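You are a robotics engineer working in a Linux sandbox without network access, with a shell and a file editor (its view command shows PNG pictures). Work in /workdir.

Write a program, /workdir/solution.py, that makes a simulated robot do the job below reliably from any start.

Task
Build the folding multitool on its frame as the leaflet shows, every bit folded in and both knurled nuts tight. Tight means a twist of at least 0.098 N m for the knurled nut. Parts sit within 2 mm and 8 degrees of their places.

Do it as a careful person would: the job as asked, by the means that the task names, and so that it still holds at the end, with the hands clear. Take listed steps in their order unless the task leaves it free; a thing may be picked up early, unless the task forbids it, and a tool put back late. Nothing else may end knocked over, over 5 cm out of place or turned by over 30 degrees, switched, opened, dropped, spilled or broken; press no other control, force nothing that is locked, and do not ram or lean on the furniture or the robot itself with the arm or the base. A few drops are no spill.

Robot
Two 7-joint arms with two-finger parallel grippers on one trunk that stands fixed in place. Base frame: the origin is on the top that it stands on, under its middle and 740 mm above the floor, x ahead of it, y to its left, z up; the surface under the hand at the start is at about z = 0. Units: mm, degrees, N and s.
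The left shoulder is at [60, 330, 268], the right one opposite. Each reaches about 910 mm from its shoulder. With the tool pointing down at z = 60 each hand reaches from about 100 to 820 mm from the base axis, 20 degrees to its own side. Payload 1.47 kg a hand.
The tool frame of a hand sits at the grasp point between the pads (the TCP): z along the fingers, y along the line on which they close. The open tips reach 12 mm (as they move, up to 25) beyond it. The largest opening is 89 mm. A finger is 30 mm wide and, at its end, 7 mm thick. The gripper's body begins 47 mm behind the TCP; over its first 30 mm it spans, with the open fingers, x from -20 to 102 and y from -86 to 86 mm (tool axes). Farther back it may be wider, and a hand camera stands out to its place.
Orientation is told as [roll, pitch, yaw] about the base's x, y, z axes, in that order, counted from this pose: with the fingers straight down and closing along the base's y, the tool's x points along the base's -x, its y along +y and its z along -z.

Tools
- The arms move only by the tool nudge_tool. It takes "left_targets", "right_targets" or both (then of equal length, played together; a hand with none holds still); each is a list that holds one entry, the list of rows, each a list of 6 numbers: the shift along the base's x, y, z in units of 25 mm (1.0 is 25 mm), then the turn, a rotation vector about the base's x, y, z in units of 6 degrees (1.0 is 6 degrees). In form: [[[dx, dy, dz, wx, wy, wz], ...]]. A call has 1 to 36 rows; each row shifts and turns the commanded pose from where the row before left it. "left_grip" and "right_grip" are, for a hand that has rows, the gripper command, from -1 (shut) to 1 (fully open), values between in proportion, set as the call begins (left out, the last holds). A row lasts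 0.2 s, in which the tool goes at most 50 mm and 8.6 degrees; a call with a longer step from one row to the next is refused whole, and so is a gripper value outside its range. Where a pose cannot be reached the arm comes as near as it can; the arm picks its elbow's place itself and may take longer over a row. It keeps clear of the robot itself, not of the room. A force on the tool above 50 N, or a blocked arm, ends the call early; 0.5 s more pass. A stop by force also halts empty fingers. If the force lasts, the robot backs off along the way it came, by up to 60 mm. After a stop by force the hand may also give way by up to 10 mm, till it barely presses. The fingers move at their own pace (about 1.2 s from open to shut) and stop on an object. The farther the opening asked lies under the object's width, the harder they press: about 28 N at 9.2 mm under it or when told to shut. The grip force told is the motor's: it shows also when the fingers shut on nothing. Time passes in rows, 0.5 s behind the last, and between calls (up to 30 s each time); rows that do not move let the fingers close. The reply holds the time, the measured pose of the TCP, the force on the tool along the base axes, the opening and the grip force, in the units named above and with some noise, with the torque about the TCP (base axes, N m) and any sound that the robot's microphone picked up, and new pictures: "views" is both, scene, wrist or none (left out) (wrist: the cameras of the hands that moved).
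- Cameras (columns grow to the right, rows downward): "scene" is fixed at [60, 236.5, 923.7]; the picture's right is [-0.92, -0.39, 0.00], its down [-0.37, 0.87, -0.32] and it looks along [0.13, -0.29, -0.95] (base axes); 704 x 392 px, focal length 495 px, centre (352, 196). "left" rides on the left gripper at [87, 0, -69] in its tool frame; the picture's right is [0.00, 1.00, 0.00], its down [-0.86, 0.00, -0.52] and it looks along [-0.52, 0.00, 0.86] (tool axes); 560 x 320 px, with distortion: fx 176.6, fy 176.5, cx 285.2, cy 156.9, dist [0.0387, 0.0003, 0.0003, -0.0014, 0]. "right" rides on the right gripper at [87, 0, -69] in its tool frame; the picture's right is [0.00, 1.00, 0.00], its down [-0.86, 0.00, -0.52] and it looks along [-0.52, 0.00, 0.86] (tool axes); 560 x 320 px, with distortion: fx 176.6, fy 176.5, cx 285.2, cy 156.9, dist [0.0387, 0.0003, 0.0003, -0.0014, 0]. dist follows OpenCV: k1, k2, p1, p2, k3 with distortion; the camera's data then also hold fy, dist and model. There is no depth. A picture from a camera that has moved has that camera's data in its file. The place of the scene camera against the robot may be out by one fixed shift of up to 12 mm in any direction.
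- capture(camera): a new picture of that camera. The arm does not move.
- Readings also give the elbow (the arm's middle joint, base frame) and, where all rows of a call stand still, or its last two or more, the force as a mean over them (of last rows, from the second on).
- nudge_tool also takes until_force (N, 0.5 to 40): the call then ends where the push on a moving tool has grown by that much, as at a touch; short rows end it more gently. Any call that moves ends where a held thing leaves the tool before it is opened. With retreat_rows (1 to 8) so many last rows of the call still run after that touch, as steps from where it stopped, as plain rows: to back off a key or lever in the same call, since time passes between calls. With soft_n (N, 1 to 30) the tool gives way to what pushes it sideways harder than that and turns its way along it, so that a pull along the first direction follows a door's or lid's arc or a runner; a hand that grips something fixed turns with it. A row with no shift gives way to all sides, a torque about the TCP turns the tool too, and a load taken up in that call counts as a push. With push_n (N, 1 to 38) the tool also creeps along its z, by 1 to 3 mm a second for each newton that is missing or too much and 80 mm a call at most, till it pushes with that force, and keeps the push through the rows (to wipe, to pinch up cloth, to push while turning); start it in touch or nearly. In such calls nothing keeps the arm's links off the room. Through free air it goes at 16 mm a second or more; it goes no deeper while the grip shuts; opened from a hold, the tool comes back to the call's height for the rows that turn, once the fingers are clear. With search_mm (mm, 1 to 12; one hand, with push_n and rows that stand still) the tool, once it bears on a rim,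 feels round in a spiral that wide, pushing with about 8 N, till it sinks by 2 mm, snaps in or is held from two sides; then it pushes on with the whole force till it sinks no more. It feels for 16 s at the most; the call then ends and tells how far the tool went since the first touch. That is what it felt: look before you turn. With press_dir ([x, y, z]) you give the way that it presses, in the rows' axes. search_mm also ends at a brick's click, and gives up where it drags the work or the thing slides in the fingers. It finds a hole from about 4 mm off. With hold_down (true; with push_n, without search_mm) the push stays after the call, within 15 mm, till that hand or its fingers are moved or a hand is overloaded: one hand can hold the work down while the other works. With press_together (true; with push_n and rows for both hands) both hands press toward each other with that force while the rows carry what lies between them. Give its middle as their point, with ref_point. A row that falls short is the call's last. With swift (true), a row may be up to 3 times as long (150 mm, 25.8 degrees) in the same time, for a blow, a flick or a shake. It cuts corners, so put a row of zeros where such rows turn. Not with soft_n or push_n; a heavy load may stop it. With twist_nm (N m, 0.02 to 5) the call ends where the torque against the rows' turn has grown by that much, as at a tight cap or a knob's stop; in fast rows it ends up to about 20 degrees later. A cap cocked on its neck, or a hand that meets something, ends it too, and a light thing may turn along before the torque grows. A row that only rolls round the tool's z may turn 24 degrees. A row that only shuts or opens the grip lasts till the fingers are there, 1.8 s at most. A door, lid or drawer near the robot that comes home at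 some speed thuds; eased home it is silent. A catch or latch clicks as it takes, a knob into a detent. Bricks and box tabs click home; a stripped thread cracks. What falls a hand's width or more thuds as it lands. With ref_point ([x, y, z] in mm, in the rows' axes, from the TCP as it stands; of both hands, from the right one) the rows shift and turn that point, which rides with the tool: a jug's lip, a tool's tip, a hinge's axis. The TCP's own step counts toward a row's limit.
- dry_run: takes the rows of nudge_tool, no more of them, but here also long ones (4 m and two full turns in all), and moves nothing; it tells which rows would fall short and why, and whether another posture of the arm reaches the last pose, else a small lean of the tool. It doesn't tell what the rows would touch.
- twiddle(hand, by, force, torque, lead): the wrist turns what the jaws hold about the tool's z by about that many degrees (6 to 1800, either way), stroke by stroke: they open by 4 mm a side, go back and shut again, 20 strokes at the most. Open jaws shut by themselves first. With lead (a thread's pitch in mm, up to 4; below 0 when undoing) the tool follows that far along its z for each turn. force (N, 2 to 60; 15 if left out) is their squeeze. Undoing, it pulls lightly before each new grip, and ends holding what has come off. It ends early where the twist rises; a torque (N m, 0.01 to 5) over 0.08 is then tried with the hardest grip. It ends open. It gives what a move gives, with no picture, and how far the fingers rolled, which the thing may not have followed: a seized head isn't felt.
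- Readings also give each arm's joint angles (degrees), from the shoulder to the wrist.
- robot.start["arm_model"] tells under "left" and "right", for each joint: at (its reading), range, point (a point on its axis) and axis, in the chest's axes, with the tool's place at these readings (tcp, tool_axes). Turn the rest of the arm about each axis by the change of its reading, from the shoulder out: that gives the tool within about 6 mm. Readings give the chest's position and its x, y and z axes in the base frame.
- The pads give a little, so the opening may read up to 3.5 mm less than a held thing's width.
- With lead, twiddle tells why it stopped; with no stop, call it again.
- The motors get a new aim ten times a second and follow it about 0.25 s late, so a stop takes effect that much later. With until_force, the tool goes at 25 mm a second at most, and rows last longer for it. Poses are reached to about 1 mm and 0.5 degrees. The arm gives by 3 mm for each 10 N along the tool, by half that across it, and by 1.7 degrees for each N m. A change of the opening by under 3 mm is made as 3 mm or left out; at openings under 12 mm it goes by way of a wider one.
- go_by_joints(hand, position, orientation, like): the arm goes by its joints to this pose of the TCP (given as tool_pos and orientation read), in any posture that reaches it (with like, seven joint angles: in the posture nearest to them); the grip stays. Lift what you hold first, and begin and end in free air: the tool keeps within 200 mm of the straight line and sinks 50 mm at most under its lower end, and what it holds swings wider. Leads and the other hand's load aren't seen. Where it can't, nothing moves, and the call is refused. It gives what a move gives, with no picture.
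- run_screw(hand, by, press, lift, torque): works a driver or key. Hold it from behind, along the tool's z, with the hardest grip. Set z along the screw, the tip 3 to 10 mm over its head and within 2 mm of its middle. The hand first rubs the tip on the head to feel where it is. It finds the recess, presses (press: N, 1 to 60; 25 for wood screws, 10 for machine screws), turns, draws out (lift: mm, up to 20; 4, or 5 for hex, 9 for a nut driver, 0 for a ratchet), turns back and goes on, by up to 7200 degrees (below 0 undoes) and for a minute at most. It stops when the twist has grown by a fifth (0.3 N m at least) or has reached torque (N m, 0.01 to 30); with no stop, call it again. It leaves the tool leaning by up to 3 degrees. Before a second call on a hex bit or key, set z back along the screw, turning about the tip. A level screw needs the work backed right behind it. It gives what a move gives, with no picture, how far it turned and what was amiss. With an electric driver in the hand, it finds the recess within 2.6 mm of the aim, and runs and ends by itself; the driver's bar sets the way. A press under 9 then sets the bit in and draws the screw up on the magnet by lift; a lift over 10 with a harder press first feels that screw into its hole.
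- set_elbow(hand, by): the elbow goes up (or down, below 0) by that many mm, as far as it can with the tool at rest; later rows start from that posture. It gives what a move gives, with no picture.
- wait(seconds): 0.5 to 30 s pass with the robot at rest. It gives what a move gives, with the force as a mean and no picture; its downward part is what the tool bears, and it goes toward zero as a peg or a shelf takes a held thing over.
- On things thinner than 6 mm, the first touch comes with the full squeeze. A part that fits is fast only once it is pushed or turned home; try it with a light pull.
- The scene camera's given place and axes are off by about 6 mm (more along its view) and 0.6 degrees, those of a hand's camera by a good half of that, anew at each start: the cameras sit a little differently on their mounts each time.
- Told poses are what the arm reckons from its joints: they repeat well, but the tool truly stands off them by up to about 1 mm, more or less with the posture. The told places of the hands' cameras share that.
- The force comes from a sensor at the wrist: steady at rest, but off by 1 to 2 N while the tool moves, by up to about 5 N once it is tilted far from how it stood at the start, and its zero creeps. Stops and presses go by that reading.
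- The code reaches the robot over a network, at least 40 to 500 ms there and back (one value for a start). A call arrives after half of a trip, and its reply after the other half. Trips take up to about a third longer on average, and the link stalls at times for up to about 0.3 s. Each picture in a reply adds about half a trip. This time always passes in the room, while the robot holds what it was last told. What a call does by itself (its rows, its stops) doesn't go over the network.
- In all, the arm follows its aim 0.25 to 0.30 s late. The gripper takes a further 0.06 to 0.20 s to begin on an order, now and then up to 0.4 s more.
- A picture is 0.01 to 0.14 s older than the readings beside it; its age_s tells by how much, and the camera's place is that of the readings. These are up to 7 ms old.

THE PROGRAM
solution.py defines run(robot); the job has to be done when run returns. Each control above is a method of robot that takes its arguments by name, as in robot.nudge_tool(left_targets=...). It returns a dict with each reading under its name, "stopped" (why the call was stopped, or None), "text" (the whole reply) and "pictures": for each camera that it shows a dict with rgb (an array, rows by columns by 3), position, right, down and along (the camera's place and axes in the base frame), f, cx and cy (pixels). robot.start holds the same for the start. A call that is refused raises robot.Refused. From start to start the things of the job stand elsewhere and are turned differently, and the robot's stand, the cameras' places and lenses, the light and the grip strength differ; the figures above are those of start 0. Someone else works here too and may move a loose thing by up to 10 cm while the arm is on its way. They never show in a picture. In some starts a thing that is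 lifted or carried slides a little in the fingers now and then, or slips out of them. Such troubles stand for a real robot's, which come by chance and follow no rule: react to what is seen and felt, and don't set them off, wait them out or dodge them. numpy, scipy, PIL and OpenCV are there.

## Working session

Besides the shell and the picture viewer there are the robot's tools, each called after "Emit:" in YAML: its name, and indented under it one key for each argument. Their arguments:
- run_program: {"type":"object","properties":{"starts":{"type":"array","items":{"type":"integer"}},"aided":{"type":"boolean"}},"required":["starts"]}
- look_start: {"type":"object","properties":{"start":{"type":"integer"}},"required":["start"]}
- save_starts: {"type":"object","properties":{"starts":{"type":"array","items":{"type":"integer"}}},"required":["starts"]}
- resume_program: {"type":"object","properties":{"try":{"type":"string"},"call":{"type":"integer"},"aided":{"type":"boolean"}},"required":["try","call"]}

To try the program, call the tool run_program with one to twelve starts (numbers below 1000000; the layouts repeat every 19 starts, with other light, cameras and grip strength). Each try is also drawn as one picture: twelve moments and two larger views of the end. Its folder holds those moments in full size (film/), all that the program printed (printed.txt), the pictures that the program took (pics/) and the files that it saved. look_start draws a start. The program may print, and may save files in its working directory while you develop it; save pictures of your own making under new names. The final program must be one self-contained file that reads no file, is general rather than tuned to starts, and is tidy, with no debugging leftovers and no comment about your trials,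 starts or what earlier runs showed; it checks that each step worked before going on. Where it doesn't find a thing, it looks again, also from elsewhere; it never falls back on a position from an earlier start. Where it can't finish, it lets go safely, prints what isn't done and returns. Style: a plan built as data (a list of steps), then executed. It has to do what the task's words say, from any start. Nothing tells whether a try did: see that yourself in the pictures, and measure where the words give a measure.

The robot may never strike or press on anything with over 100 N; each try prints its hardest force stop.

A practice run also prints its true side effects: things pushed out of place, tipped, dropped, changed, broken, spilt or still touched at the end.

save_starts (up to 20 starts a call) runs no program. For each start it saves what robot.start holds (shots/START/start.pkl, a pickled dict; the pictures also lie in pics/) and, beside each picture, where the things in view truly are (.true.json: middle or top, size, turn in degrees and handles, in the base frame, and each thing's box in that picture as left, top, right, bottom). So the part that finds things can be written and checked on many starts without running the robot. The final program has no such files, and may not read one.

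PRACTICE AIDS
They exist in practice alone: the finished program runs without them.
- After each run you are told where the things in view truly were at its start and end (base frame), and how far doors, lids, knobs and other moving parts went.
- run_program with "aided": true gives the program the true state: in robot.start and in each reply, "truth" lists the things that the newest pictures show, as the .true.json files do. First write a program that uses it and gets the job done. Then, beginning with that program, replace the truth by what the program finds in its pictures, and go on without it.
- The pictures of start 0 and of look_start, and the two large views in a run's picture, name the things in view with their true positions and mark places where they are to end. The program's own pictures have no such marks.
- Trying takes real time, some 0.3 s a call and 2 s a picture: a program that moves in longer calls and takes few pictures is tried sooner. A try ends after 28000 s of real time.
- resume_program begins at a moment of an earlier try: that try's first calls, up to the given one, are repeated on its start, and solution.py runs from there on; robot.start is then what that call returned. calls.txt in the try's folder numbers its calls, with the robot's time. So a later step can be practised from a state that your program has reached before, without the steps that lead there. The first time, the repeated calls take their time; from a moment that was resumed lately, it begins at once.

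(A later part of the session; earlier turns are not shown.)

```bash
cd /workdir && cat src/10_base.py src/20_view.py src/30_shape.py
```

```text
from collections import namedtuple
from functools import cached_property
from itertools import product

import cv2
import numpy as np
from numpy.lib.stride_tricks import sliding_window_view
from scipy.optimize import least_squares
from scipy.spatial.transform import Rotation

# Lengths are in mm, angles in degrees, places in the robot's base frame.
UP = np.array([0.0, 0.0, 1.0])


# ---------------------------------------------------------------- geometry

def turn(vector):
    return Rotation.from_rotvec(np.array(vector, float), degrees=True).as_matrix()


def rotvec(matrix):
    return Rotation.from_matrix(matrix).as_rotvec(degrees=True)


def wrap(angle, period=360.0):
    return (angle + period / 2) % period - period / 2


def heading(yaw):
    return np.array([np.cos(np.radians(yaw)), np.sin(np.radians(yaw)), 0.0])


def bearing(vector):
    return float(np.degrees(np.arctan2(vector[1], vector[0])))


def apart(a, b):
    """Distance between places, seen from above."""
    return np.linalg.norm((np.asarray(a) - np.asarray(b))[..., :2], axis=-1)


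def lifted(place, z):
    return np.array([place[0], place[1], z], float)


def lattice(xs, ys):
    return np.stack(np.meshgrid(xs, ys, [0.0], indexing='ij'), -1)[:, :, 0]


def disc(radius, step):
    span = step * np.arange(-(radius // step), radius // step + 1)
    points = lattice(span, span).reshape(-1, 3)
    return points[apart(points, 0) <= radius + step / 2]


class Frame:
    """A place and an attitude."""

    def __init__(self, origin, axes):
        self.origin, self.axes = np.array(origin, float), axes

    @classmethod
    def level(cls, origin, yaw):
        return cls(origin, turn(UP * yaw))

    @property
    def yaw(self):
        return bearing(self.axes[:, 0])

    @property
    def tilt(self):
        return float(np.degrees(np.arccos(np.clip(self.axes[2, 2], -1, 1))))

    def outer(self, points):
        return self.origin + np.asarray(points, float) @ self.axes.T

    def inner(self, points):
        return (np.asarray(points, float) - self.origin) @ self.axes

    def moved(self, by):
        """Shifted by by[:3] and turned by by[3:], both in the frame's own axes."""
        return Frame(self.outer(by[:3]), self.axes @ turn(by[3:]))

    def turned(self, angle):
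        return self.moved([0, 0, 0, 0, 0, angle])

    def carrying(self, other):
        return Frame(self.outer(other.origin), self.axes @ other.axes)

    def seeing(self, other):
        return Frame(self.inner(other.origin), self.axes.T @ other.axes)


# ---------------------------------------------------------------- pictures

BOARD_COLOUR = np.array([96, 110, 100], np.float32)


def sample(image, pixels, method=cv2.INTER_LINEAR):
    pixels = np.asarray(pixels, np.float32)
    grid = pixels if pixels.ndim == 3 else pixels[None]
    values = cv2.remap(image, grid[..., 0], grid[..., 1], method)
    return values if pixels.ndim == 3 else values[0]


def camera_frame(picture):
    axes = np.array([picture[key] for key in ('right', 'down', 'along')], float).T
    return Frame(picture['position'], Rotation.from_matrix(axes).as_matrix())


class View:
    """One picture with the camera that took it. The mount corrects the camera's told place."""

    def __init__(self, picture, told, mount, board_colour=None, finger_corners=None):
        self.rgb = np.asarray(picture['rgb'], np.float32)
        self.told, self.camera = told, told.moved(mount)
        self.focal = np.array([picture['f'], picture.get('fy', picture['f'])])
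        self.centre = np.array([picture['cx'], picture['cy']])
        self.lens = np.zeros(5) if picture.get('dist') is None else picture['dist']
        self.fingers = None if finger_corners is None else self.project(finger_corners)
        self.board_colour = self.greenest_colour() if board_colour is None else board_colour
        smooth = cv2.GaussianBlur(self.rgb, (0, 0), 0.6)
        self.du = cv2.Scharr(smooth, -1, 1, 0) / 32
        self.dv = cv2.Scharr(smooth, -1, 0, 1) / 32
        uu, vv, uv = ((a * b).sum(2) for a, b in ((self.du, self.du), (self.dv, self.dv), (self.du, self.dv)))
        grain = np.sqrt(np.percentile(uu + vv, 40)) + 0.7
        self.sway = np.dstack([uu - vv, 2 * uv]) / (uu + vv + (2.5 * grain) ** 2)[..., None]
        self.tints = {}

    def greenest_colour(self):
        """The colour of the green board, as this camera renders it."""
        pixels = self.project(lattice(np.arange(80, 460, 4), np.arange(-350, 350, 4)).reshape(-1, 3))
        colours = sample(cv2.blur(self.rgb, (5, 5)), pixels[self.shows(pixels)]) + 1
        warmth = np.log(colours[:, 0] / colours[:, 1])
        return np.median(colours[warmth <= np.percentile(warmth, 10) + 0.1], 0)

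    @cached_property
    def hsv(self):
        balanced = cv2.GaussianBlur(self.rgb, (0, 0), 0.7) * (BOARD_COLOUR / self.board_colour)
        return cv2.split(cv2.cvtColor(balanced.astype(np.float32), cv2.COLOR_RGB2HSV))

    @cached_property
    def contrast(self):
        """How much brighter each pixel is than its surroundings, in blue, where board and table are alike."""
        blue = self.rgb[..., 2]
        return np.log((cv2.GaussianBlur(blue, (0, 0), 0.7) + 5) / (cv2.medianBlur(blue.astype(np.uint8), 61) + 5.0))

    def tinted(self, tint):
        if tint not in self.tints:
            self.tints[tint] = tint(self).astype(np.float32)
        return self.tints[tint]

    def project(self, points):
        local = self.camera.inner(points)
        depth = np.maximum(local[..., 2], 1.0)
        x, y = local[..., 0] / depth, local[..., 1] / depth
        k1, k2, p1, p2, k3 = self.lens
        r = np.minimum(x * x + y * y, 9.0)
        gain = 1 + r * (k1 + r * (k2 + r * k3))
        bent = np.stack([x * gain + 2 * p1 * x * y + p2 * (r + 2 * x * x),
                         y * gain + 2 * p2 * x * y + p1 * (r + 2 * y * y)], -1)
        return np.where((local[..., 2:] > 1) & (r[..., None] < 4), self.centre + self.focal * bent, -999.0)

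    def shows(self, pixels):
        """Which pixels lie in the picture and are not covered by the fingers."""
        shown = ((pixels > 3) & (pixels < np.array(self.rgb.shape[1::-1]) - 4)).all(-1)
        if self.fingers is not None:
            u, v = pixels[..., 0], pixels[..., 1]
            between = (u > self.fingers[:, 0].min() + 2) & (u < self.fingers[:, 0].max() - 2) & (v < 280)
            shown &= between | (v < self.fingers[:, 1].min() - 3)
        return shown

    def edges(self, points, tangents):
        """Pixels and normals of edge points."""
        pixels = self.project(points)
        along = self.project(points + 0.1 * tangents) - pixels
        along /= np.maximum(np.linalg.norm(along, axis=-1, keepdims=True), 1e-9)
        return pixels, along[..., ::-1] * [1, -1]

    def agreement(self, pixels, normals):
        """Per edge point: 1 where the picture has an edge that runs the same way, about 0 in clutter."""
        sway = sample(self.sway, pixels)
        return sway[..., 0] * (normals[..., 0] ** 2 - normals[..., 1] ** 2) + sway[..., 1] * 2 * normals.prod(-1)

    def mean(self, values, pixels):
        """The mean over the pixels that are shown; less, if most of them are not."""
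        shown = self.shows(pixels)
        return (values * shown).sum(-1) / np.maximum(shown.sum(-1), 0.5 * shown.shape[-1])

    def snap(self, pixels, normals, reach):
        """The picture's edges next to edge points, and the trust in each."""
        steps = np.arange(-reach - 0.5, reach + 0.6, 0.25)
        line = pixels[:, None] + steps[:, None] * normals[:, None]
        du, dv = (sample(image, line, cv2.INTER_CUBIC) for image in (self.du, self.dv))
        slope = np.linalg.norm(du * normals[:, None, :1] + dv * normals[:, None, 1:], axis=2)
        before, middle, after = slope[:, :-4], slope[:, 2:-2], slope[:, 4:]
        crest = (middle >= slope[:, 1:-3]) & (middle >= slope[:, 3:-1])
        merit = crest * middle * np.exp(-(steps[2:-2] / reach) ** 2)
        best = np.arange(len(pixels)), merit.argmax(1)
        bend = np.minimum(before[best] - 2 * middle[best] + after[best], -1e-6)
        offset = steps[2:-2][best[1]] + np.clip(0.25 * (before[best] - after[best]) / bend, -0.3, 0.3)
        found = pixels + offset[:, None] * normals
        trust = (merit[best] > 0) * self.shows(pixels) * np.clip(self.agreement(found, normals), 0, 1)
        return found, trust


def ramp(values, low, high):
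    return np.clip((values - low) / (high - low), 0, 1)


def coloured(hue, spread, saturation):
    def tint(view):
        return np.exp(-(wrap(view.hsv[0] - hue) / spread) ** 4) * ramp(view.hsv[1], saturation - 0.08, saturation + 0.08)
    return tint


def wooden(view):
    """The holder's wood, with the slot in which the frame lies filled in."""
    return cv2.morphologyEx(coloured(35, 28, 0.22)(view).astype(np.float32), cv2.MORPH_CLOSE, np.ones((19, 19)))


def steely(view):
    return ramp(view.contrast, 0.08, 0.4) * ramp(view.hsv[1], 0.32, 0.2)


def blackish(view):
    greenish = ramp(abs(wrap(view.hsv[0] - 140)), 70, 40) * ramp(view.hsv[1], 0.05, 0.12)
    return ramp(view.contrast, 0.0, -0.35) * ramp(view.hsv[1], 0.35, 0.22) * (1 - 0.7 * greenish)


# ---------------------------------------------------------------- what the things look like

def arc(x, radius, height, start=0.0, end=360.0, z=0.0):
    """A round wall, as points on its top edge, outward normals and heights. A hole has a negative radius."""
    count = max(4, int(abs(radius) * np.radians(end - start) / 0.8))
    rays = np.array([heading(start + (end - start) * (i + 0.5) / count) for i in range(count)])
    return [x, 0, z] + abs(radius) * rays, np.sign(radius) * rays, np.full(count, float(height))


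def wall(a, b, height, z=0.0, spacing=1.0):
    """A straight wall whose outside is on the right on the way from a to b."""
    a, b = lifted(a, z), lifted(b, z)
    count = max(2, int(apart(a, b) / spacing))
    points = a + np.outer((np.arange(count) + 0.5) / count, b - a)
    return points, np.tile(np.cross(b - a, UP) / apart(a, b), (count, 1)), np.full(count, float(height))


def flanks(start, end, half, height, z=0.0, spacing=1.0):
    return wall((start, -half), (end, -half), height, z, spacing), wall((end, half), (start, half), height, z, spacing)


class Shape:
    """A thing's look, in its own frame: the origin is on its top face and x runs along it.

    The strokes (from x, to x, half width) cover the patch that has its tint; the walls make its outline.
    The period is the turn after which it looks the same, 0 if it is round. The waist, where it is gripped,
    lies that far under the top, and up is the way that has to point up when it is fitted.
    """

    def __init__(self, tint, strokes, walls, thick, period, waist=None, up=UP):
        self.tint, self.strokes, self.thick, self.period = tint, strokes, thick, period
        self.waist, self.up = waist or thick / 2, np.array(up, float)
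        self.points, self.normals, self.heights = (np.concatenate(column) for column in zip(*walls))
        self.extent = max(max(-a, b) + half for a, b, half in strokes) + 8
        self.cell = max(1.5, self.extent / 25)
        self.cells = int(self.extent / self.cell)
        points = disc(self.extent, 1.5 * self.cell)
        inside, *sides = self.stencil(points)
        self.inside, self.around = points[inside], points[np.any(sides, 0)]

    def stencil(self, points):
        """Which points lie on the tinted patch, and which just beyond each of its ends and sides."""
        x, y = points[..., 0], points[..., 1]
        beyond = np.min([np.hypot(x - x.clip(a, b), y) - half for a, b, half in self.strokes], 0)
        band = (beyond > 3) & (beyond < 8)
        past = x - x.clip(self.strokes[0][0], self.strokes[-1][1])
        return beyond < 0, *(band & side for side in (past > abs(y), -past > abs(y), y >= abs(past), -y >= abs(past)))

    def contour(self, frame, view):
        """Points and tangents of the outline in a view: of a wall that faces the camera, its foot."""
        facing = ((frame.inner(view.camera.origin) - self.points) * self.normals).sum(1) > 0
        points = self.points - np.outer(facing * self.heights, UP)
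        return frame.outer(points), np.cross(UP, self.normals) @ frame.axes.T

    def merit(self, frame, views, shifts=np.zeros((1, 3))):
        """How well outline and tint suit the views, from 0 to 1, for each shift. Glare may hide the tint in a view."""
        outlines, tints = [], []
        for view in views:
            points, tangents = self.contour(frame, view)
            pixels, normals = view.edges(points + shifts[:, None], tangents)
            outlines.append(view.mean(view.agreement(pixels, normals), pixels))
            patches = (view.project(frame.outer(patch) + shifts[:, None]) for patch in (self.inside, self.around))
            inside, around = (view.mean(sample(view.tinted(self.tint), pixels), pixels) for pixels in patches)
            tints.append(inside - around)
        return (2 * np.mean(outlines, 0) + np.max(tints, 0)) / 3

    def search(self, frames, shifts, views):
        """The best of all frames, each with each shift."""
        merits = np.array([self.merit(frame, views, shifts) for frame in frames])
        frame, shift = np.unravel_index(merits.argmax(), merits.shape)
        return Frame(frames[frame].origin + shifts[shift], frames[frame].axes)

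    def fit(self, frame, views, free=(0, 1, 5)):
        """The frame, changed in the free ones of its three shifts and three turns, that suits the edges best."""
        free = list(free)
        local = [(view, frame.inner(points), tangents @ frame.axes)
                 for view in views for points, tangents in [self.contour(frame, view)]]

        def placed(values):
            by = np.zeros(6)
            by[free] = values
            return frame.moved(by)

        def contours(values):
            trial = placed(values)
            return [(view, trial.outer(points), tangents @ trial.axes.T) for view, points, tangents in local]

        return placed(adjust(contours, np.zeros(len(free)), np.array([3, 3, 3, 10, 10, 10.0])[free]))

    @cached_property
    def templates(self):
        """The stencil on a grid, for every tenth degree of yaw: the yaws and weights (yaw, region, cell)."""
        near = self.cell * np.arange(-self.cells, self.cells + 1)
        yaws = np.arange(0, max(self.period, 1), 10)
        masks = np.float32([self.stencil(lattice(near, near).reshape(-1, 3) @ turn(UP * yaw)) for yaw in yaws])
        return yaws, masks / masks.sum(2, keepdims=True)

    def spot(self, view, centre, reach, allowed=None):
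        """The places round the centre, at its height, where the tint has this shape: (score, frame), best first."""
        span = np.arange(-reach - self.extent, reach + self.extent, self.cell)
        grid = centre + lattice(span, span)
        pixels = view.project(grid)
        valid = view.shows(pixels)
        if allowed:
            valid[valid] = allowed(grid[valid])
        plan = sample(view.tinted(self.tint), pixels) * valid
        size = self.strokes[0][2] / self.cell
        blobs = cv2.GaussianBlur(plan, (0, 0), 0.7 * size) - cv2.GaussianBlur(plan, (0, 0), 1.8 * size)
        blobs *= apart(grid, centre) < reach
        at = np.nonzero(blobs > max(0.03, np.sort(blobs, None)[-4000:][0]))
        yaws, weights = self.templates
        window = (2 * self.cells + 1,) * 2
        inside, around = (sliding_window_view(np.pad(image, self.cells), window)[at].reshape(-1, weights.shape[2])
                          for image in (plan, plan + np.float32(0.3) * ~valid))
        scores = inside @ weights[:, 0].T - np.max([around @ weights[:, side].T for side in range(1, 5)], 0)
        places, best, spots = grid[at], scores.max(1), []
        while len(spots) < 8 and best.max(initial=0) > 0.15:
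            i = best.argmax()
            spots.append((float(best[i]), Frame.level(places[i], yaws[scores[i].argmax()])))
            best[apart(places, places[i]) < 11] = 0
        return spots


class Roller(Shape):
    """A round thing that lies on its side. The profile lists (x, radius) along its axis."""

    def __init__(self, tint, profile):
        self.profile = np.array(profile, float)
        (start, radius), end = profile[0], profile[-1][0]
        walls = [*flanks(start, end, radius, radius, -radius), *flanks(start, end, 0.1, 0)]
        super().__init__(tint, [((start + end) / 2,) * 2 + (0.8 * radius,)], walls, 2 * radius, 360, up=(1, 0, 0))

    def contour(self, frame, view):
        eye = frame.inner(view.camera.origin) + self.waist * UP
        toward, axis = eye * [0, 1, 1] / np.linalg.norm(eye[1:]), np.array([1.0, 0.0, 0.0])
        across = np.cross(axis, toward)
        points, tangents = [], []
        for (x, radius), outward in ((self.profile[0], -1), (self.profile[-1], 1)):
            facing = outward * (eye[0] - x) > 0
            for angle in np.radians(np.arange(-84, 270 if facing else 90, 12)):
                points.append(x * axis + radius * (np.cos(angle) * toward + np.sin(angle) * across))
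                tangents.append(np.cos(angle) * across - np.sin(angle) * toward)
        for a, b, side in ((a, b, side) for a, b in zip(self.profile, self.profile[1:]) for side in (-1, 1)):
            for x, radius in np.linspace(a, b, int(2 * (b[0] - a[0])))[1:-1]:
                points.append(x * axis + side * radius * across)
                tangents.append((b[0] - a[0]) * axis + side * (b[1] - a[1]) * across)
        return frame.outer(np.array(points) - self.waist * UP), np.array(tangents) @ frame.axes.T


def adjust(contours, start, spread, reaches=(2.0, 1.5, 1.0, 1.0)):
    """Fit parameters so that contours(parameters), a list of (view, points, tangents), lie on the pictures' edges."""
    values = np.array(start, float)
    for reach in reaches:
        marks = []
        for view, points, tangents in contours(values):
            pixels, normals = view.edges(points, tangents)
            marks.append((normals, *view.snap(pixels, normals, reach)))

        def misses(trial):
            parts = [((view.project(points) - found) * normals).sum(1).clip(-9, 9) * trust
                     for (view, points, _), (normals, found, trust) in zip(contours(trial), marks)]
            return np.concatenate(parts + [0.3 * (trial - start) / spread])

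        values = least_squares(misses, values, loss='soft_l1', f_scale=0.2 * reach, max_nfev=8).x
    return values


def bit_shape(tint):
    walls = [arc(0, 6.9, 5, 35, 325), arc(0, -2.7, 0), *flanks(8, 21, 3.3, 5), wall((22, -3), (22, 3), 0),
             *flanks(25, 59, 1.7, 0, -2.5, 2)]
    return Shape(tint, [(0, 0, 7), (0, 19, 3.3)], walls, 5.0, 360)


BOARD_TOP, PEG_TOP, HOLDER_TOP, POST_TOP = 9.0, 21.0, 29.0, 65.0
POST_OFFSET = 37.0
BEVEL = 1.4  # the holder's outline shows this far under its top
BOARD_SIDES = (-280.0, 280.0), (-160.0, 110.0)  # in the holder's frame: x to the left, y toward the robot

HOLDER = Shape(wooden, [(-42, 42, 20)],
               [*flanks(-58.4, 58.4, 19.85, 0, -BEVEL, 2), wall((59.9, -18.3), (59.9, 18.3), 0, -BEVEL),
                wall((-59.9, 18.3), (-59.9, -18.3), 0, -BEVEL)], 20.0, 180)
POST = Shape(steely, [(0, 0, 2)], [arc(0, 1.6, 0), arc(0, 2.5, 0, z=-0.9)], 36.0, 0)
BITS = {'blue': bit_shape(coloured(221, 25, 0.35)), 'green': bit_shape(coloured(135, 28, 0.38)),
        'red': bit_shape(coloured(0, 12, 0.4)), 'purple': bit_shape(coloured(277, 25, 0.28)),
        'orange': bit_shape(coloured(21, 9, 0.58))}
SPACER = Shape(coloured(42, 11, 0.5), [(0, 0, 6)], [arc(0, 6, 5), arc(0, -2.7, 0)], 5.0, 0)
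PLATE = Shape(blackish, [(-37, 37, 8)],
              [*flanks(-37, 37, 7.6, 3, spacing=2), arc(37, 7.6, 3, -90, 90), arc(-37, 7.6, 3, 90, 270),
               arc(37, -2.7, 0), arc(-37, -2.7, 0)], 4.0, 180)
NUT = Shape(steely, [(0, 0, 7)], [arc(0, 5.2, 0), arc(0, 7.9, 6.8, z=-3.7)], 10.5, 0, 7.1)
NUT_UPSIDE_DOWN = Shape(steely, [(0, 0, 7)], [arc(0, 7.9, 0), arc(0, -2.4, 0)], 10.5, 0, 3.4, -UP)
NUT_ON_ITS_SIDE = Roller(steely, [(-4.6, 7.9), (4.6, 7.9), (5.9, 5.2)])
SPACER_ON_ITS_SIDE = Roller(SPACER.tint, [(-2.5, 6), (2.5, 6)])


def nut_shape(frames, views):
    """How a nut lies, from the best frame for each shape. Only its cap is even, and on its side it is not round from above."""
    face, dips = frames[NUT_UPSIDE_DOWN], []
    for view in views:
        ring, core = (sample(view.contrast, view.project(face.outer(points))) for points in (arc(0, 4.4, 0)[0], disc(2, 0.5)))
        dips.append(np.median(ring) - core.min())
    shape, least = (NUT, 0.62) if max(dips) < 0.17 else (NUT_UPSIDE_DOWN, 0.68)
    return shape if shape.merit(frames[shape], views[:1])[0] > least else NUT_ON_ITS_SIDE


def calibrate(views, holder):
    """The correction of a hand camera's told place, and the holder's frame, from several views of the holder."""
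    corners = lattice((-50, 50), (-20, 20)).reshape(-1, 3)
    seen = []
    for view in views:
        shifts = np.concatenate([disc(15, 1.5) + UP * rise for rise in (-12, -6, 0, 6, 12)])
        frame = HOLDER.fit(HOLDER.search([holder], shifts, [view]), [view], (0, 1, 2, 5))
        seen.append(view.project(frame.outer(corners)))
    spread = np.array([3, 3, 3, 0.5, 0.5, 0.5, 20, 20, 20])

    def placed(values):
        for view in views:
            view.camera = view.told.moved(values[:6])
        return holder.moved([*values[6:8], 0, 0, 0, values[8]])

    def misses(values):
        points = placed(values).outer(corners)
        parts = [(view.project(points) - pixels).ravel() for view, pixels in zip(views, seen)]
        return np.concatenate(parts + [0.3 * values / spread])

    def contours(values):
        frame = placed(values)
        return [(view, *HOLDER.contour(frame, view)) for view in views]

    values = least_squares(misses, np.zeros(9), loss='soft_l1').x
    values = least_squares(misses, values, loss='cauchy').x
    values = adjust(contours, values, 10 * spread, (1.5, 1.0, 1.0))
    return values[:6], placed(values)
```

```bash
cd /workdir && cat src/40_arm.py src/50_bench.py
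```

```text
# ---------------------------------------------------------------- the hands

TIP = 25.2  # how far the shut finger tips reach beyond the TCP
CAMERA = np.array([-87.0, 0.0, 94.0])  # where a hand carries its camera
WIDE_OPEN = 89.0
THREAD_PITCH = 0.8
CRAMPED = 210.0  # nearer to its foot than this, an arm has to swing its elbow out
CLEAR = 76.0  # finger tips and what they hold pass over the posts at this height
ARM_FEET = {'left': np.array([60.0, 330.0, 0.0]), 'right': np.array([60.0, -330.0, 0.0])}
COLUMNS = [np.zeros(3), *ARM_FEET.values()]  # where the robot's trunk and arms stand on the table


class Trouble(Exception):
    """A step went wrong in a way that another try may mend."""


class Dropped(Trouble):
    """The held part has left the fingers."""

    def __init__(self, kind):
        super().__init__(f'the {kind.name} slipped out of the fingers')
        self.kind = kind


class Pose(Frame):
    """A hand's pose, at its finger tips: x points away from its camera, y is the closing line, z runs up the fingers.

    The spin is the yaw as the wrist has it, so it may lie beyond half a turn. The lean is a rotation vector.
    """

    def __init__(self, tip, spin, lean=(0.0, 0.0, 0.0)):
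        self.spin, self.lean = float(spin), np.array(lean, float)
        super().__init__(tip, turn(lean) @ turn(UP * spin))

    @classmethod
    def pitched(cls, tip, spin, pitch):
        """Leaning over the finger tips, away from the camera if the pitch is above 0."""
        return cls(tip, spin, pitch * heading(spin + 90))

    def shifted(self, by):
        return Pose(self.origin + by, self.spin, self.lean)

    def at_height(self, z):
        return self.shifted(UP * (z - self.origin[2]))

    def drawn_back(self, by):
        return self.shifted(by * self.axes[:, 2])

    def toward(self, other, share):
        pairs = (self.origin, other.origin), (self.spin, other.spin), (self.lean, other.lean)
        return Pose(*(a + (b - a) * share for a, b in pairs))


def hand_hull(gap):
    """Outermost points of a hand: finger tips, finger links, the box on its back and its camera."""
    return np.array([[x, side * y, z] for side in (-1, 1) for xs, y, z in (
        ((-15, 15), gap / 2 + 7, 0), ((-15, 15), 55 + gap / 3, 68), ((57,), 30, 105), ((-106,), 22, 80)) for x in xs])


def waypoints(poses, step, swing):
    way = list(poses[:1])
    for a, b in zip(poses, poses[1:]):
        angle = abs(b.spin - a.spin) + np.linalg.norm(b.lean - a.lean)
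        count = int(np.ceil(max(np.linalg.norm(b.origin - a.origin) / step, angle / swing)))
        way += [a.toward(b, (i + 1) / count) for i in range(count)]
    return way


def rows_along(way):
    return [[*map(float, (b.outer(TIP * UP) - a.outer(TIP * UP)) / 25), *map(float, rotvec(b.axes @ a.axes.T) / 6)]
            for a, b in zip(way, way[1:])]


class Hand:
    """One arm. Rows go on from the commanded pose, the aim; the measured pose scatters round it."""

    def __init__(self, robot, name):
        self.robot, self.name, self.side = robot, name, 1 if name == 'left' else -1
        self.mount, self.board_colour = np.zeros(6), None
        self.load = None
        self.read(robot.start)
        self.camera = self.pose.seeing(camera_frame(robot.start['pictures'][name]))

    def spin_for(self, yaw, place, wrist=0.0):
        """The spin with this yaw at which the last joint comes nearest to the given angle."""
        near = bearing(place - ARM_FEET[self.name]) + self.side * (wrist + 170)
        return near + wrap(yaw - near)

    def read(self, reply, aim=None):
        axes = Rotation.from_euler('xyz', reply[f'{self.name}_orientation'], degrees=True).as_matrix()
        hinge = np.cross(UP, axes[:, 2])
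        size = np.linalg.norm(hinge)
        lean = hinge / max(size, 1e-9) * np.degrees(np.arctan2(size, axes[2, 2]))
        tcp = np.array(reply[f'{self.name}_tool_pos'], float)
        spin = self.spin_for(rotvec(turn(-lean) @ axes)[2], tcp + 250 * axes[:, 2], reply[f'{self.name}_joint angles'][6])
        self.pose = Pose(tcp - TIP * axes[:, 2], spin, lean)
        self.gap, self.joints = reply[f'{self.name}_finger_gap'], reply[f'{self.name}_joint angles']
        self.force = np.array(reply.get(f'{self.name}_mean force', reply[f'{self.name}_wrist_force']))
        self.on_aim = aim is not None and not reply.get('stopped') and np.linalg.norm(aim.origin - self.pose.origin) < 2.5
        self.readings = self.readings + 1 if self.on_aim else 1
        self.aim = aim.toward(self.pose, 1 / min(self.readings, 6)) if self.on_aim else self.pose
        return reply.get('stopped')

    def nudge(self, way, gap=None, **options):
        if gap is not None:
            options[f'{self.name}_grip'] = float(np.clip((gap + 0.6) / 45 - 1, -1, 1))
        reply = self.robot.nudge_tool(**{f'{self.name}_targets': [rows_along([self.aim, *way])]}, **options)
        stopped = self.read(reply, None if 'push_n' in options else way[-1])
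        if self.load and (self.gap < 2 or 'left the tool' in (stopped or '')):
            raise Dropped(self.load.kind)
        return stopped

    def move(self, *poses, step=40.0, gap=None, touch=None):
        """Go through the poses. With touch (N), stop at a push that hard and tell whether there was one."""
        options = {} if touch is None else {'until_force': touch}
        way = waypoints([self.aim, *poses], step, 8.0)[1:] + [poses[-1]] * (touch is None)
        misses = 0
        while way:
            part, way = way[:28], way[28:]
            stopped = self.nudge(waypoints([self.aim, part[0]], 45.0, 8.3)[1:-1] + part, gap, **options)
            if stopped and touch is not None:
                return True
            if stopped:
                raise Trouble(f'the {self.name} arm was stopped: {stopped}')
            if not self.on_aim and touch is None:
                misses += 1
                lags = [np.linalg.norm(pose.origin - self.pose.origin) + abs(pose.spin - self.pose.spin) for pose in part]
                if misses < 4:
                    way = part[min(np.argmin(lags) + 1, len(part) - 1):] + way
                elif lags[-1] > 10:
                    raise Trouble(f'the {self.name} arm fell short of its aim')
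        return False

    def close_in(self, pose, start, end, touch):
        """Come down the fingers' line from start to end short of a pose. The first stretch is repeated, making up
        for its sideways miss, till it runs true. Tells whether something was touched."""
        for _ in range(5):
            if self.move(pose.drawn_back(start), pose.drawn_back(start - 3.5), step=1.2, touch=touch):
                return True
            miss = apart(pose.inner(self.pose.origin), 0)
            if miss < 0.4:
                break
            self.aim = self.aim.toward(self.pose, 0.6)
        if miss > 2:
            raise Trouble(f'the {self.name} arm does not get into line')
        return self.move(self.aim.drawn_back(end - pose.inner(self.aim.origin)[2]), step=1.0, touch=touch)

    def work_down(self, z, step=1.0):
        """Take the held part down its post to a height. Where it is held up, it feels round for the way on."""
        resting, stalls = self.force[2], 0
        while stalls < 4 and self.pose.origin[2] > z + 0.6:
            before = self.pose.origin[2]
            if not self.move(self.aim.at_height(z), step=step, touch=8) and self.force[2] < resting + 2.5:
                return
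            stalls = stalls + 1 if self.pose.origin[2] > before - 0.4 else 0
            if stalls in (1, 3):
                self.nudge([self.aim] * 2, push_n=8, search_mm=2)

    def sideways_force(self, shift=0.0):
        self.nudge([self.aim.shifted(shift)] * 4)
        return self.force * [1, 1, 0]

    def ease(self, unloaded):
        """Shift till the held part no longer bears sideways on its post, or it would spin as the fingers open."""
        shift = 0.0
        for _ in range(8):
            push = self.sideways_force(shift) - unloaded
            if np.linalg.norm(push) < 0.5:
                return
            shift = 0.3 * push / np.linalg.norm(push)

    def overhang(self, pose):
        """How far the hand and what it holds hang under the middle of its finger tips."""
        points = hand_hull(self.gap)
        if self.load:
            points = np.concatenate([points, self.load.body()])
        return -(points @ pose.axes[2]).min()

    def outreach(self, pose):
        return apart(pose.outer(285 * UP), ARM_FEET[self.name])

    def aloft(self, pose):
        return pose.drawn_back(max(0, CLEAR + self.overhang(pose) - pose.origin[2]) / pose.axes[2, 2])

    def rise(self):
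        self.move(self.aim.drawn_back(6), step=3)
        self.move(self.aloft(self.aim), step=25)

    def grip(self, gap):
        stopped = self.nudge([self.aim], gap)
        if stopped:
            raise Trouble(f'the {self.name} fingers were stopped: {stopped}')

    def twiddle(self, angle, twist):
        """Turn a nut that far, or till it resists with that twist (N m). Tells whether it did."""
        try:
            reply = self.robot.twiddle(hand=self.name, by=angle, force=15, torque=twist, lead=THREAD_PITCH * np.sign(angle))
        except self.robot.Refused:
            self.read(self.robot.wait(seconds=0.5))
            self.grip(24)
            return False
        return 'torque' in (self.read(reply) or '')

    def hindrance(self, *poses):
        """Why the arm could not go through these poses; empty if it can."""
        rows = rows_along(waypoints([self.aim, *poses], 120.0, 45.0))
        text = self.robot.dry_run(**{f'{self.name}_targets': [rows]})['text'] if rows else ''
        return '' if 'every row is in reach' in text else text

    def look(self):
        picture = self.robot.capture(camera=self.name)['pictures'][self.name]
        corners = self.pose.outer([[-15, -self.gap / 2, 0], [-15, self.gap / 2, 0]])
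        view = View(picture, self.pose.carrying(self.camera), self.mount, self.board_colour, corners)
        self.board_colour = view.board_colour
        return view

    def looking_at(self, place, yaw, z=CLEAR, back=0.0, pitch=0.0):
        """The pose with the camera straight above a place, or that far short of it."""
        tip = lifted(place, z) - ((turn([0, pitch, 0]) @ CAMERA)[0] + back) * heading(yaw)
        return Pose.pitched(tip, self.spin_for(yaw, tip), pitch)

    def change_posture(self, control, **arguments):
        try:
            self.read(control(hand=self.name, **arguments))
        except self.robot.Refused:
            pass

    def keep_elbow_up(self):
        """Left alone, the elbow wanders sideways and down, toward the walls."""
        if abs(np.sin(np.radians(self.joints[1])) * np.sin(np.radians(self.joints[2]))) > 0.28:
            self.change_posture(self.robot.set_elbow, by=300)

    def unwind_shoulder(self):
        """With the upper arm upright, turn the first and third joints against each other till the third is central."""
        self.change_posture(self.robot.go_by_joints, position=self.pose.outer(TIP * UP).tolist(),
                            orientation=Rotation.from_matrix(self.pose.axes).as_euler('xyz', degrees=True).tolist(),
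                            like=[wrap(self.joints[0] + self.joints[2]), 0.0, 0.0, *self.joints[3:]])

    def sweep(self, poses, gap=None):
        """Go through poses in free air, a stretch at a time."""
        way = waypoints([self.aim, *poses], 25.0 if self.load else 40.0, 8.0)[1:]
        count = int(np.ceil(len(way) / 12))
        for i in range(count):
            self.move(*way[i * len(way) // count:(i + 1) * len(way) // count], step=45.0, gap=gap)
            self.keep_elbow_up()


# ---------------------------------------------------------------- what stands where

class Kind:
    """A kind of part: its shapes (the right way up first), where the fingers may take it and how wide it is there
    (the proper place first), and the pegs (place, radius) that it rests on at first."""

    def __init__(self, name, shapes, holds, pegs, count=1):
        self.name, self.shapes, self.holds, self.pegs, self.count = name, shapes, holds, pegs, count
        self.shape = shapes[0]


KINDS = {kind.name: kind for kind in [
    *(Kind(f'{colour} bit', [shape], [(0, 14), (23, 7), (42, 4), (53, 4)], [(0, 4.5), (48, 9)]) for colour, shape in BITS.items()),
    Kind('spacer', [SPACER, SPACER_ON_ITS_SIDE], [(0, 12)], [(0, 4.5)], 5),
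    Kind('plate', [PLATE], [(0, 16), (25, 16), (-25, 16), (40, 16), (-40, 16)], [(-37, 4.5), (37, 4.5)]),
    Kind('nut', [NUT, NUT_UPSIDE_DOWN, NUT_ON_ITS_SIDE], [(0, 16)], [], 2)]}


class Thing:
    """A part with its frame: in the room if it lies loose, in the hand if it is held."""

    def __init__(self, kind, frame, score=1.0, shape=None):
        self.kind, self.frame, self.score, self.shape = kind, frame, score, shape or kind.shape

    def body(self):
        """Points round its top and its foot."""
        points = self.shape.points
        return self.frame.outer(np.concatenate([points, points * [1, 1, 0] - self.shape.thick * UP]))


def clearance(points, gap, width):
    """How far the nearest of the points (in a hand's frame) stays from the hand as its fingers shut from gap to width."""
    x, y, z = points[:, 0], abs(points[:, 1]), points[:, 2]
    outside = gap / 2 + np.interp(z, [0, 8, 14, 38, 68], [7.5, 7.5, 12, 12, 52])
    fingers = np.max([abs(x) - 15, y - outside, width / 2 - y, -5 * z], 0)
    body = np.max([x - np.interp(z, [68, 100], [20, 60]), -22 - x, y - 90, 62 - z], 0)
    camera = np.max([x, -110 - x, y - 30, 72 - z], 0)
    return float(np.min([fingers, body, camera], initial=99))


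class Bench:
    """The holder, the board under it, the leaflet behind the board, the loose parts and the empty pegs."""

    def __init__(self):
        self.holder = None
        self.stack_top = HOLDER_TOP
        self.loose = []
        self.pegs = np.zeros((0, 3))
        self.missing = {kind: kind.count for kind in KINDS.values()}

    def post(self, side):
        return self.holder.outer([side * POST_OFFSET, 0, POST_TOP - HOLDER_TOP])

    def ground(self, points):
        """The height of the table, the board or the holder at these places."""
        local = self.holder.inner(points)
        over_board = np.all([(low < local[..., i]) & (local[..., i] < high) for i, (low, high) in enumerate(BOARD_SIDES)], 0)
        return np.where((abs(local[..., :2]) < (60, 20)).all(-1), HOLDER_TOP, BOARD_TOP * over_board)

    def room(self, points):
        """How far points are from the leaflet, which leans back behind the board, and from the side walls."""
        leaflet = self.holder.inner(points)[..., 1] - BOARD_SIDES[1][0] + 18 + 0.5 * points[..., 2]
        return np.minimum(leaflet, 630 - abs(points[..., 1]))

    def admits(self, pose, gap):
        hull = pose.outer(hand_hull(gap))
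        return apart(hull[:, None], COLUMNS).min() > 48 and (self.holder is None or self.room(hull).min() > 0)

    def unhidden(self, view, kind):
        """A test of the places where a loose part could show: not behind the robot or the work, not on the leaflet."""
        eye = view.camera.origin

        def allowed(points):
            rays = points - eye
            free = (self.room(eye - rays * eye[2] / rays[..., 2:]) > -4) & (points[..., 0] > -30)
            for foot, radius in zip(COLUMNS, (62, 72, 72)):
                share = ((foot - eye)[:2] * rays[..., :2]).sum(-1) / np.maximum(apart(rays, 0) ** 2, 1)
                free &= apart(eye + share.clip(0, 1)[..., None] * rays, foot) > radius
            for z in np.arange(HOLDER_TOP, POST_TOP + 6, 8):
                local = abs(self.holder.inner(eye + rays * (z - eye[2]) / rays[..., 2:]))
                if kind.name == 'plate':
                    free &= (local[..., 0] > 48) | (local[..., 1] > 11)
                elif kind.count > 1:
                    free &= apart(local, [POST_OFFSET, 0, 0]) > 10
            return free

        return allowed

    def spot(self, kind, view, centre, reach):
        return kind.shape.spot(view, centre, reach, self.unhidden(view, kind))

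    def take_stock(self, views, kinds):
        """Note anew where the views suggest parts of these kinds."""
        for kind in kinds:
            found = []
            for view in views:
                below = lifted(view.camera.origin, 15 if kind.name == 'nut' else 20)
                for score, frame in self.spot(kind, view, below, 1.5 * view.camera.origin[2]):
                    slant = apart(frame.origin, below) / view.camera.origin[2]
                    found.append(Thing(kind, frame, score * (1 - 0.15 * slant)))
            kept = []
            for thing in sorted(found, key=lambda thing: -thing.score):
                if all(apart(thing.frame.origin, other.frame.origin) > 26 for other in kept):
                    kept.append(thing)
            self.loose = [thing for thing in self.loose if thing.kind is not kind] + kept[:self.missing[kind] + 1]

    def likely(self, kind):
        """The loose things that are taken for parts of this kind."""
        things = sorted((thing for thing in self.loose if thing.kind is kind), key=lambda thing: -thing.score)
        return things[:self.missing[kind]]

    def locate(self, shape, rough, views):
        """A thing's frame, from a rough one, a view from above and one from the side.

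        Most likely it lies level on something known; else it lies level at another height, or leans.
        """
        above, turning = views[0], [5] * bool(shape.period)
        long = shape.period and shape.up[2] > 0
        turns = [angle + flip for angle in (-8, -4, 0, 4, 8) for flip in range(0, shape.period, 180)]
        turns = turns if long else range(0, max(shape.period, 1), 15)
        if not long:
            rough = Frame.level(lifted(rough.origin, max(rough.origin[2], self.ground(rough.origin) + shape.thick)), 0)
        frame = shape.search([rough.turned(angle) for angle in turns], disc(6, 0.8), [above])
        frame = shape.fit(frame, [above], [0, 1, *turning])
        ray = above.camera.origin - frame.origin
        ray /= ray[2]
        supports = np.unique([*self.ground(frame.origin + disc(8, 8)), PEG_TOP])
        resting = shape.search([frame], np.outer(supports + shape.thick - frame.origin[2], ray), views)
        rises = np.outer(np.arange(supports[0] + shape.thick, 66) - frame.origin[2], ray)
        choices = [(shape.fit(resting, views, [0, 1, *turning]), 0.0),
                   (shape.fit(shape.search([frame], rises, views), views, [0, 1, 2, *turning]), 0.08 if long else 0.15)]
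        if long:
            choices.append((shape.search([frame.moved([0, 0, 0, 0, pitch, 0]) for pitch in range(-42, 43, 6)], rises, views), 0.1))
        best = max(choices, key=lambda choice: shape.merit(choice[0], views)[0] - choice[1])[0]
        return shape.fit(best, [above], [0, 1]) if best.tilt < 1 else best

    def measure(self, thing, views):
        """Find a thing anew in close views. Tells whether it is there."""
        place, roughs = thing.frame.origin, []
        spots = [frame for view in views for _, frame in self.spot(thing.kind, view, place, 30)[:2]]
        for frame in spots + [Frame.level(place, thing.frame.yaw)]:
            if all(apart(frame.origin, other.origin) > 4 for other in roughs):
                roughs.append(frame)
        frames = {shape: max((self.locate(shape, rough, views) for rough in roughs),
                             key=lambda frame: shape.merit(frame, views)[0] - apart(frame.origin, place) / 150)
                  for shape in thing.kind.shapes}
        merits = {shape: shape.merit(frame, views)[0] for shape, frame in frames.items()}
        shape = nut_shape(frames, views) if NUT in frames else max(merits, key=merits.get)
        frame, merit = frames[shape], merits[shape]
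        if shape is thing.shape and shape.up[2] == 0 and abs(wrap(frame.yaw - thing.frame.yaw)) > 90:
            frame = frame.turned(180)  # a roller's ends look much alike, and it does not swap them by itself
        if merit > 0.4:
            thing.score, thing.frame, thing.shape = 1 + merit, frame, shape
        return merit > 0.4

    def remove(self, thing):
        """A thing has been picked up; the pegs that it may have rested on stay."""
        self.loose.remove(thing)
        foot = thing.frame.outer([0, 0, -thing.shape.thick])
        if thing.frame.tilt < 5 and abs(foot[2] - PEG_TOP) < 1:
            for x, radius in thing.kind.pegs:
                rim = thing.frame.outer(arc(x, radius, 0, z=1 - thing.shape.thick)[0])
                self.pegs = np.concatenate([self.pegs, self.holder.inner(rim)])

    def obstacles(self, but=None):
        """Points on top of everything that stands on the table."""
        posts = [arc(side * POST_OFFSET, 3 if self.missing[KINDS['plate']] else 8, 0, z=z - HOLDER_TOP)[0]
                 for side in (-1, 1) for z in (POST_TOP, POST_TOP + 4)]
        stack = lattice(np.arange(-44, 45, 4), (-7, 0, 7)).reshape(-1, 3) + (self.stack_top - HOLDER_TOP) * UP
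        (left, right), (far, near) = BOARD_SIDES
        corners = [(left, far), (right, far), (right, near), (left, near)]
        rim = [wall(a, b, 0, BOARD_TOP - HOLDER_TOP, 4)[0] for a, b in zip(corners, np.roll(corners, 1, 0))]
        things = [thing.body() for kind in KINDS.values() for thing in self.likely(kind) if thing is not but]
        fixed = np.concatenate([HOLDER.points + BEVEL * UP, stack, self.pegs, *posts, *rim])
        return np.concatenate([self.holder.outer(fixed), *things])

    def free_places(self):
        """Places on the board near the holder, the roomiest first."""
        obstacles = self.obstacles()
        places = self.holder.outer(lattice(np.arange(-90, 91, 15), (-105, -90, -75, 60, 70)).reshape(-1, 3))
        body = lattice((-45, -20, 0, 20, 45), (0,)).reshape(-1, 3) @ self.holder.axes.T

        def merit(place):
            room = apart(obstacles[:, None], place + body).min()
            return min(room, 40) - apart(place, self.holder.outer([0, -90, 0])) / 50

        return [lifted(place, BOARD_TOP) for place in sorted(places, key=merit, reverse=True)]
```

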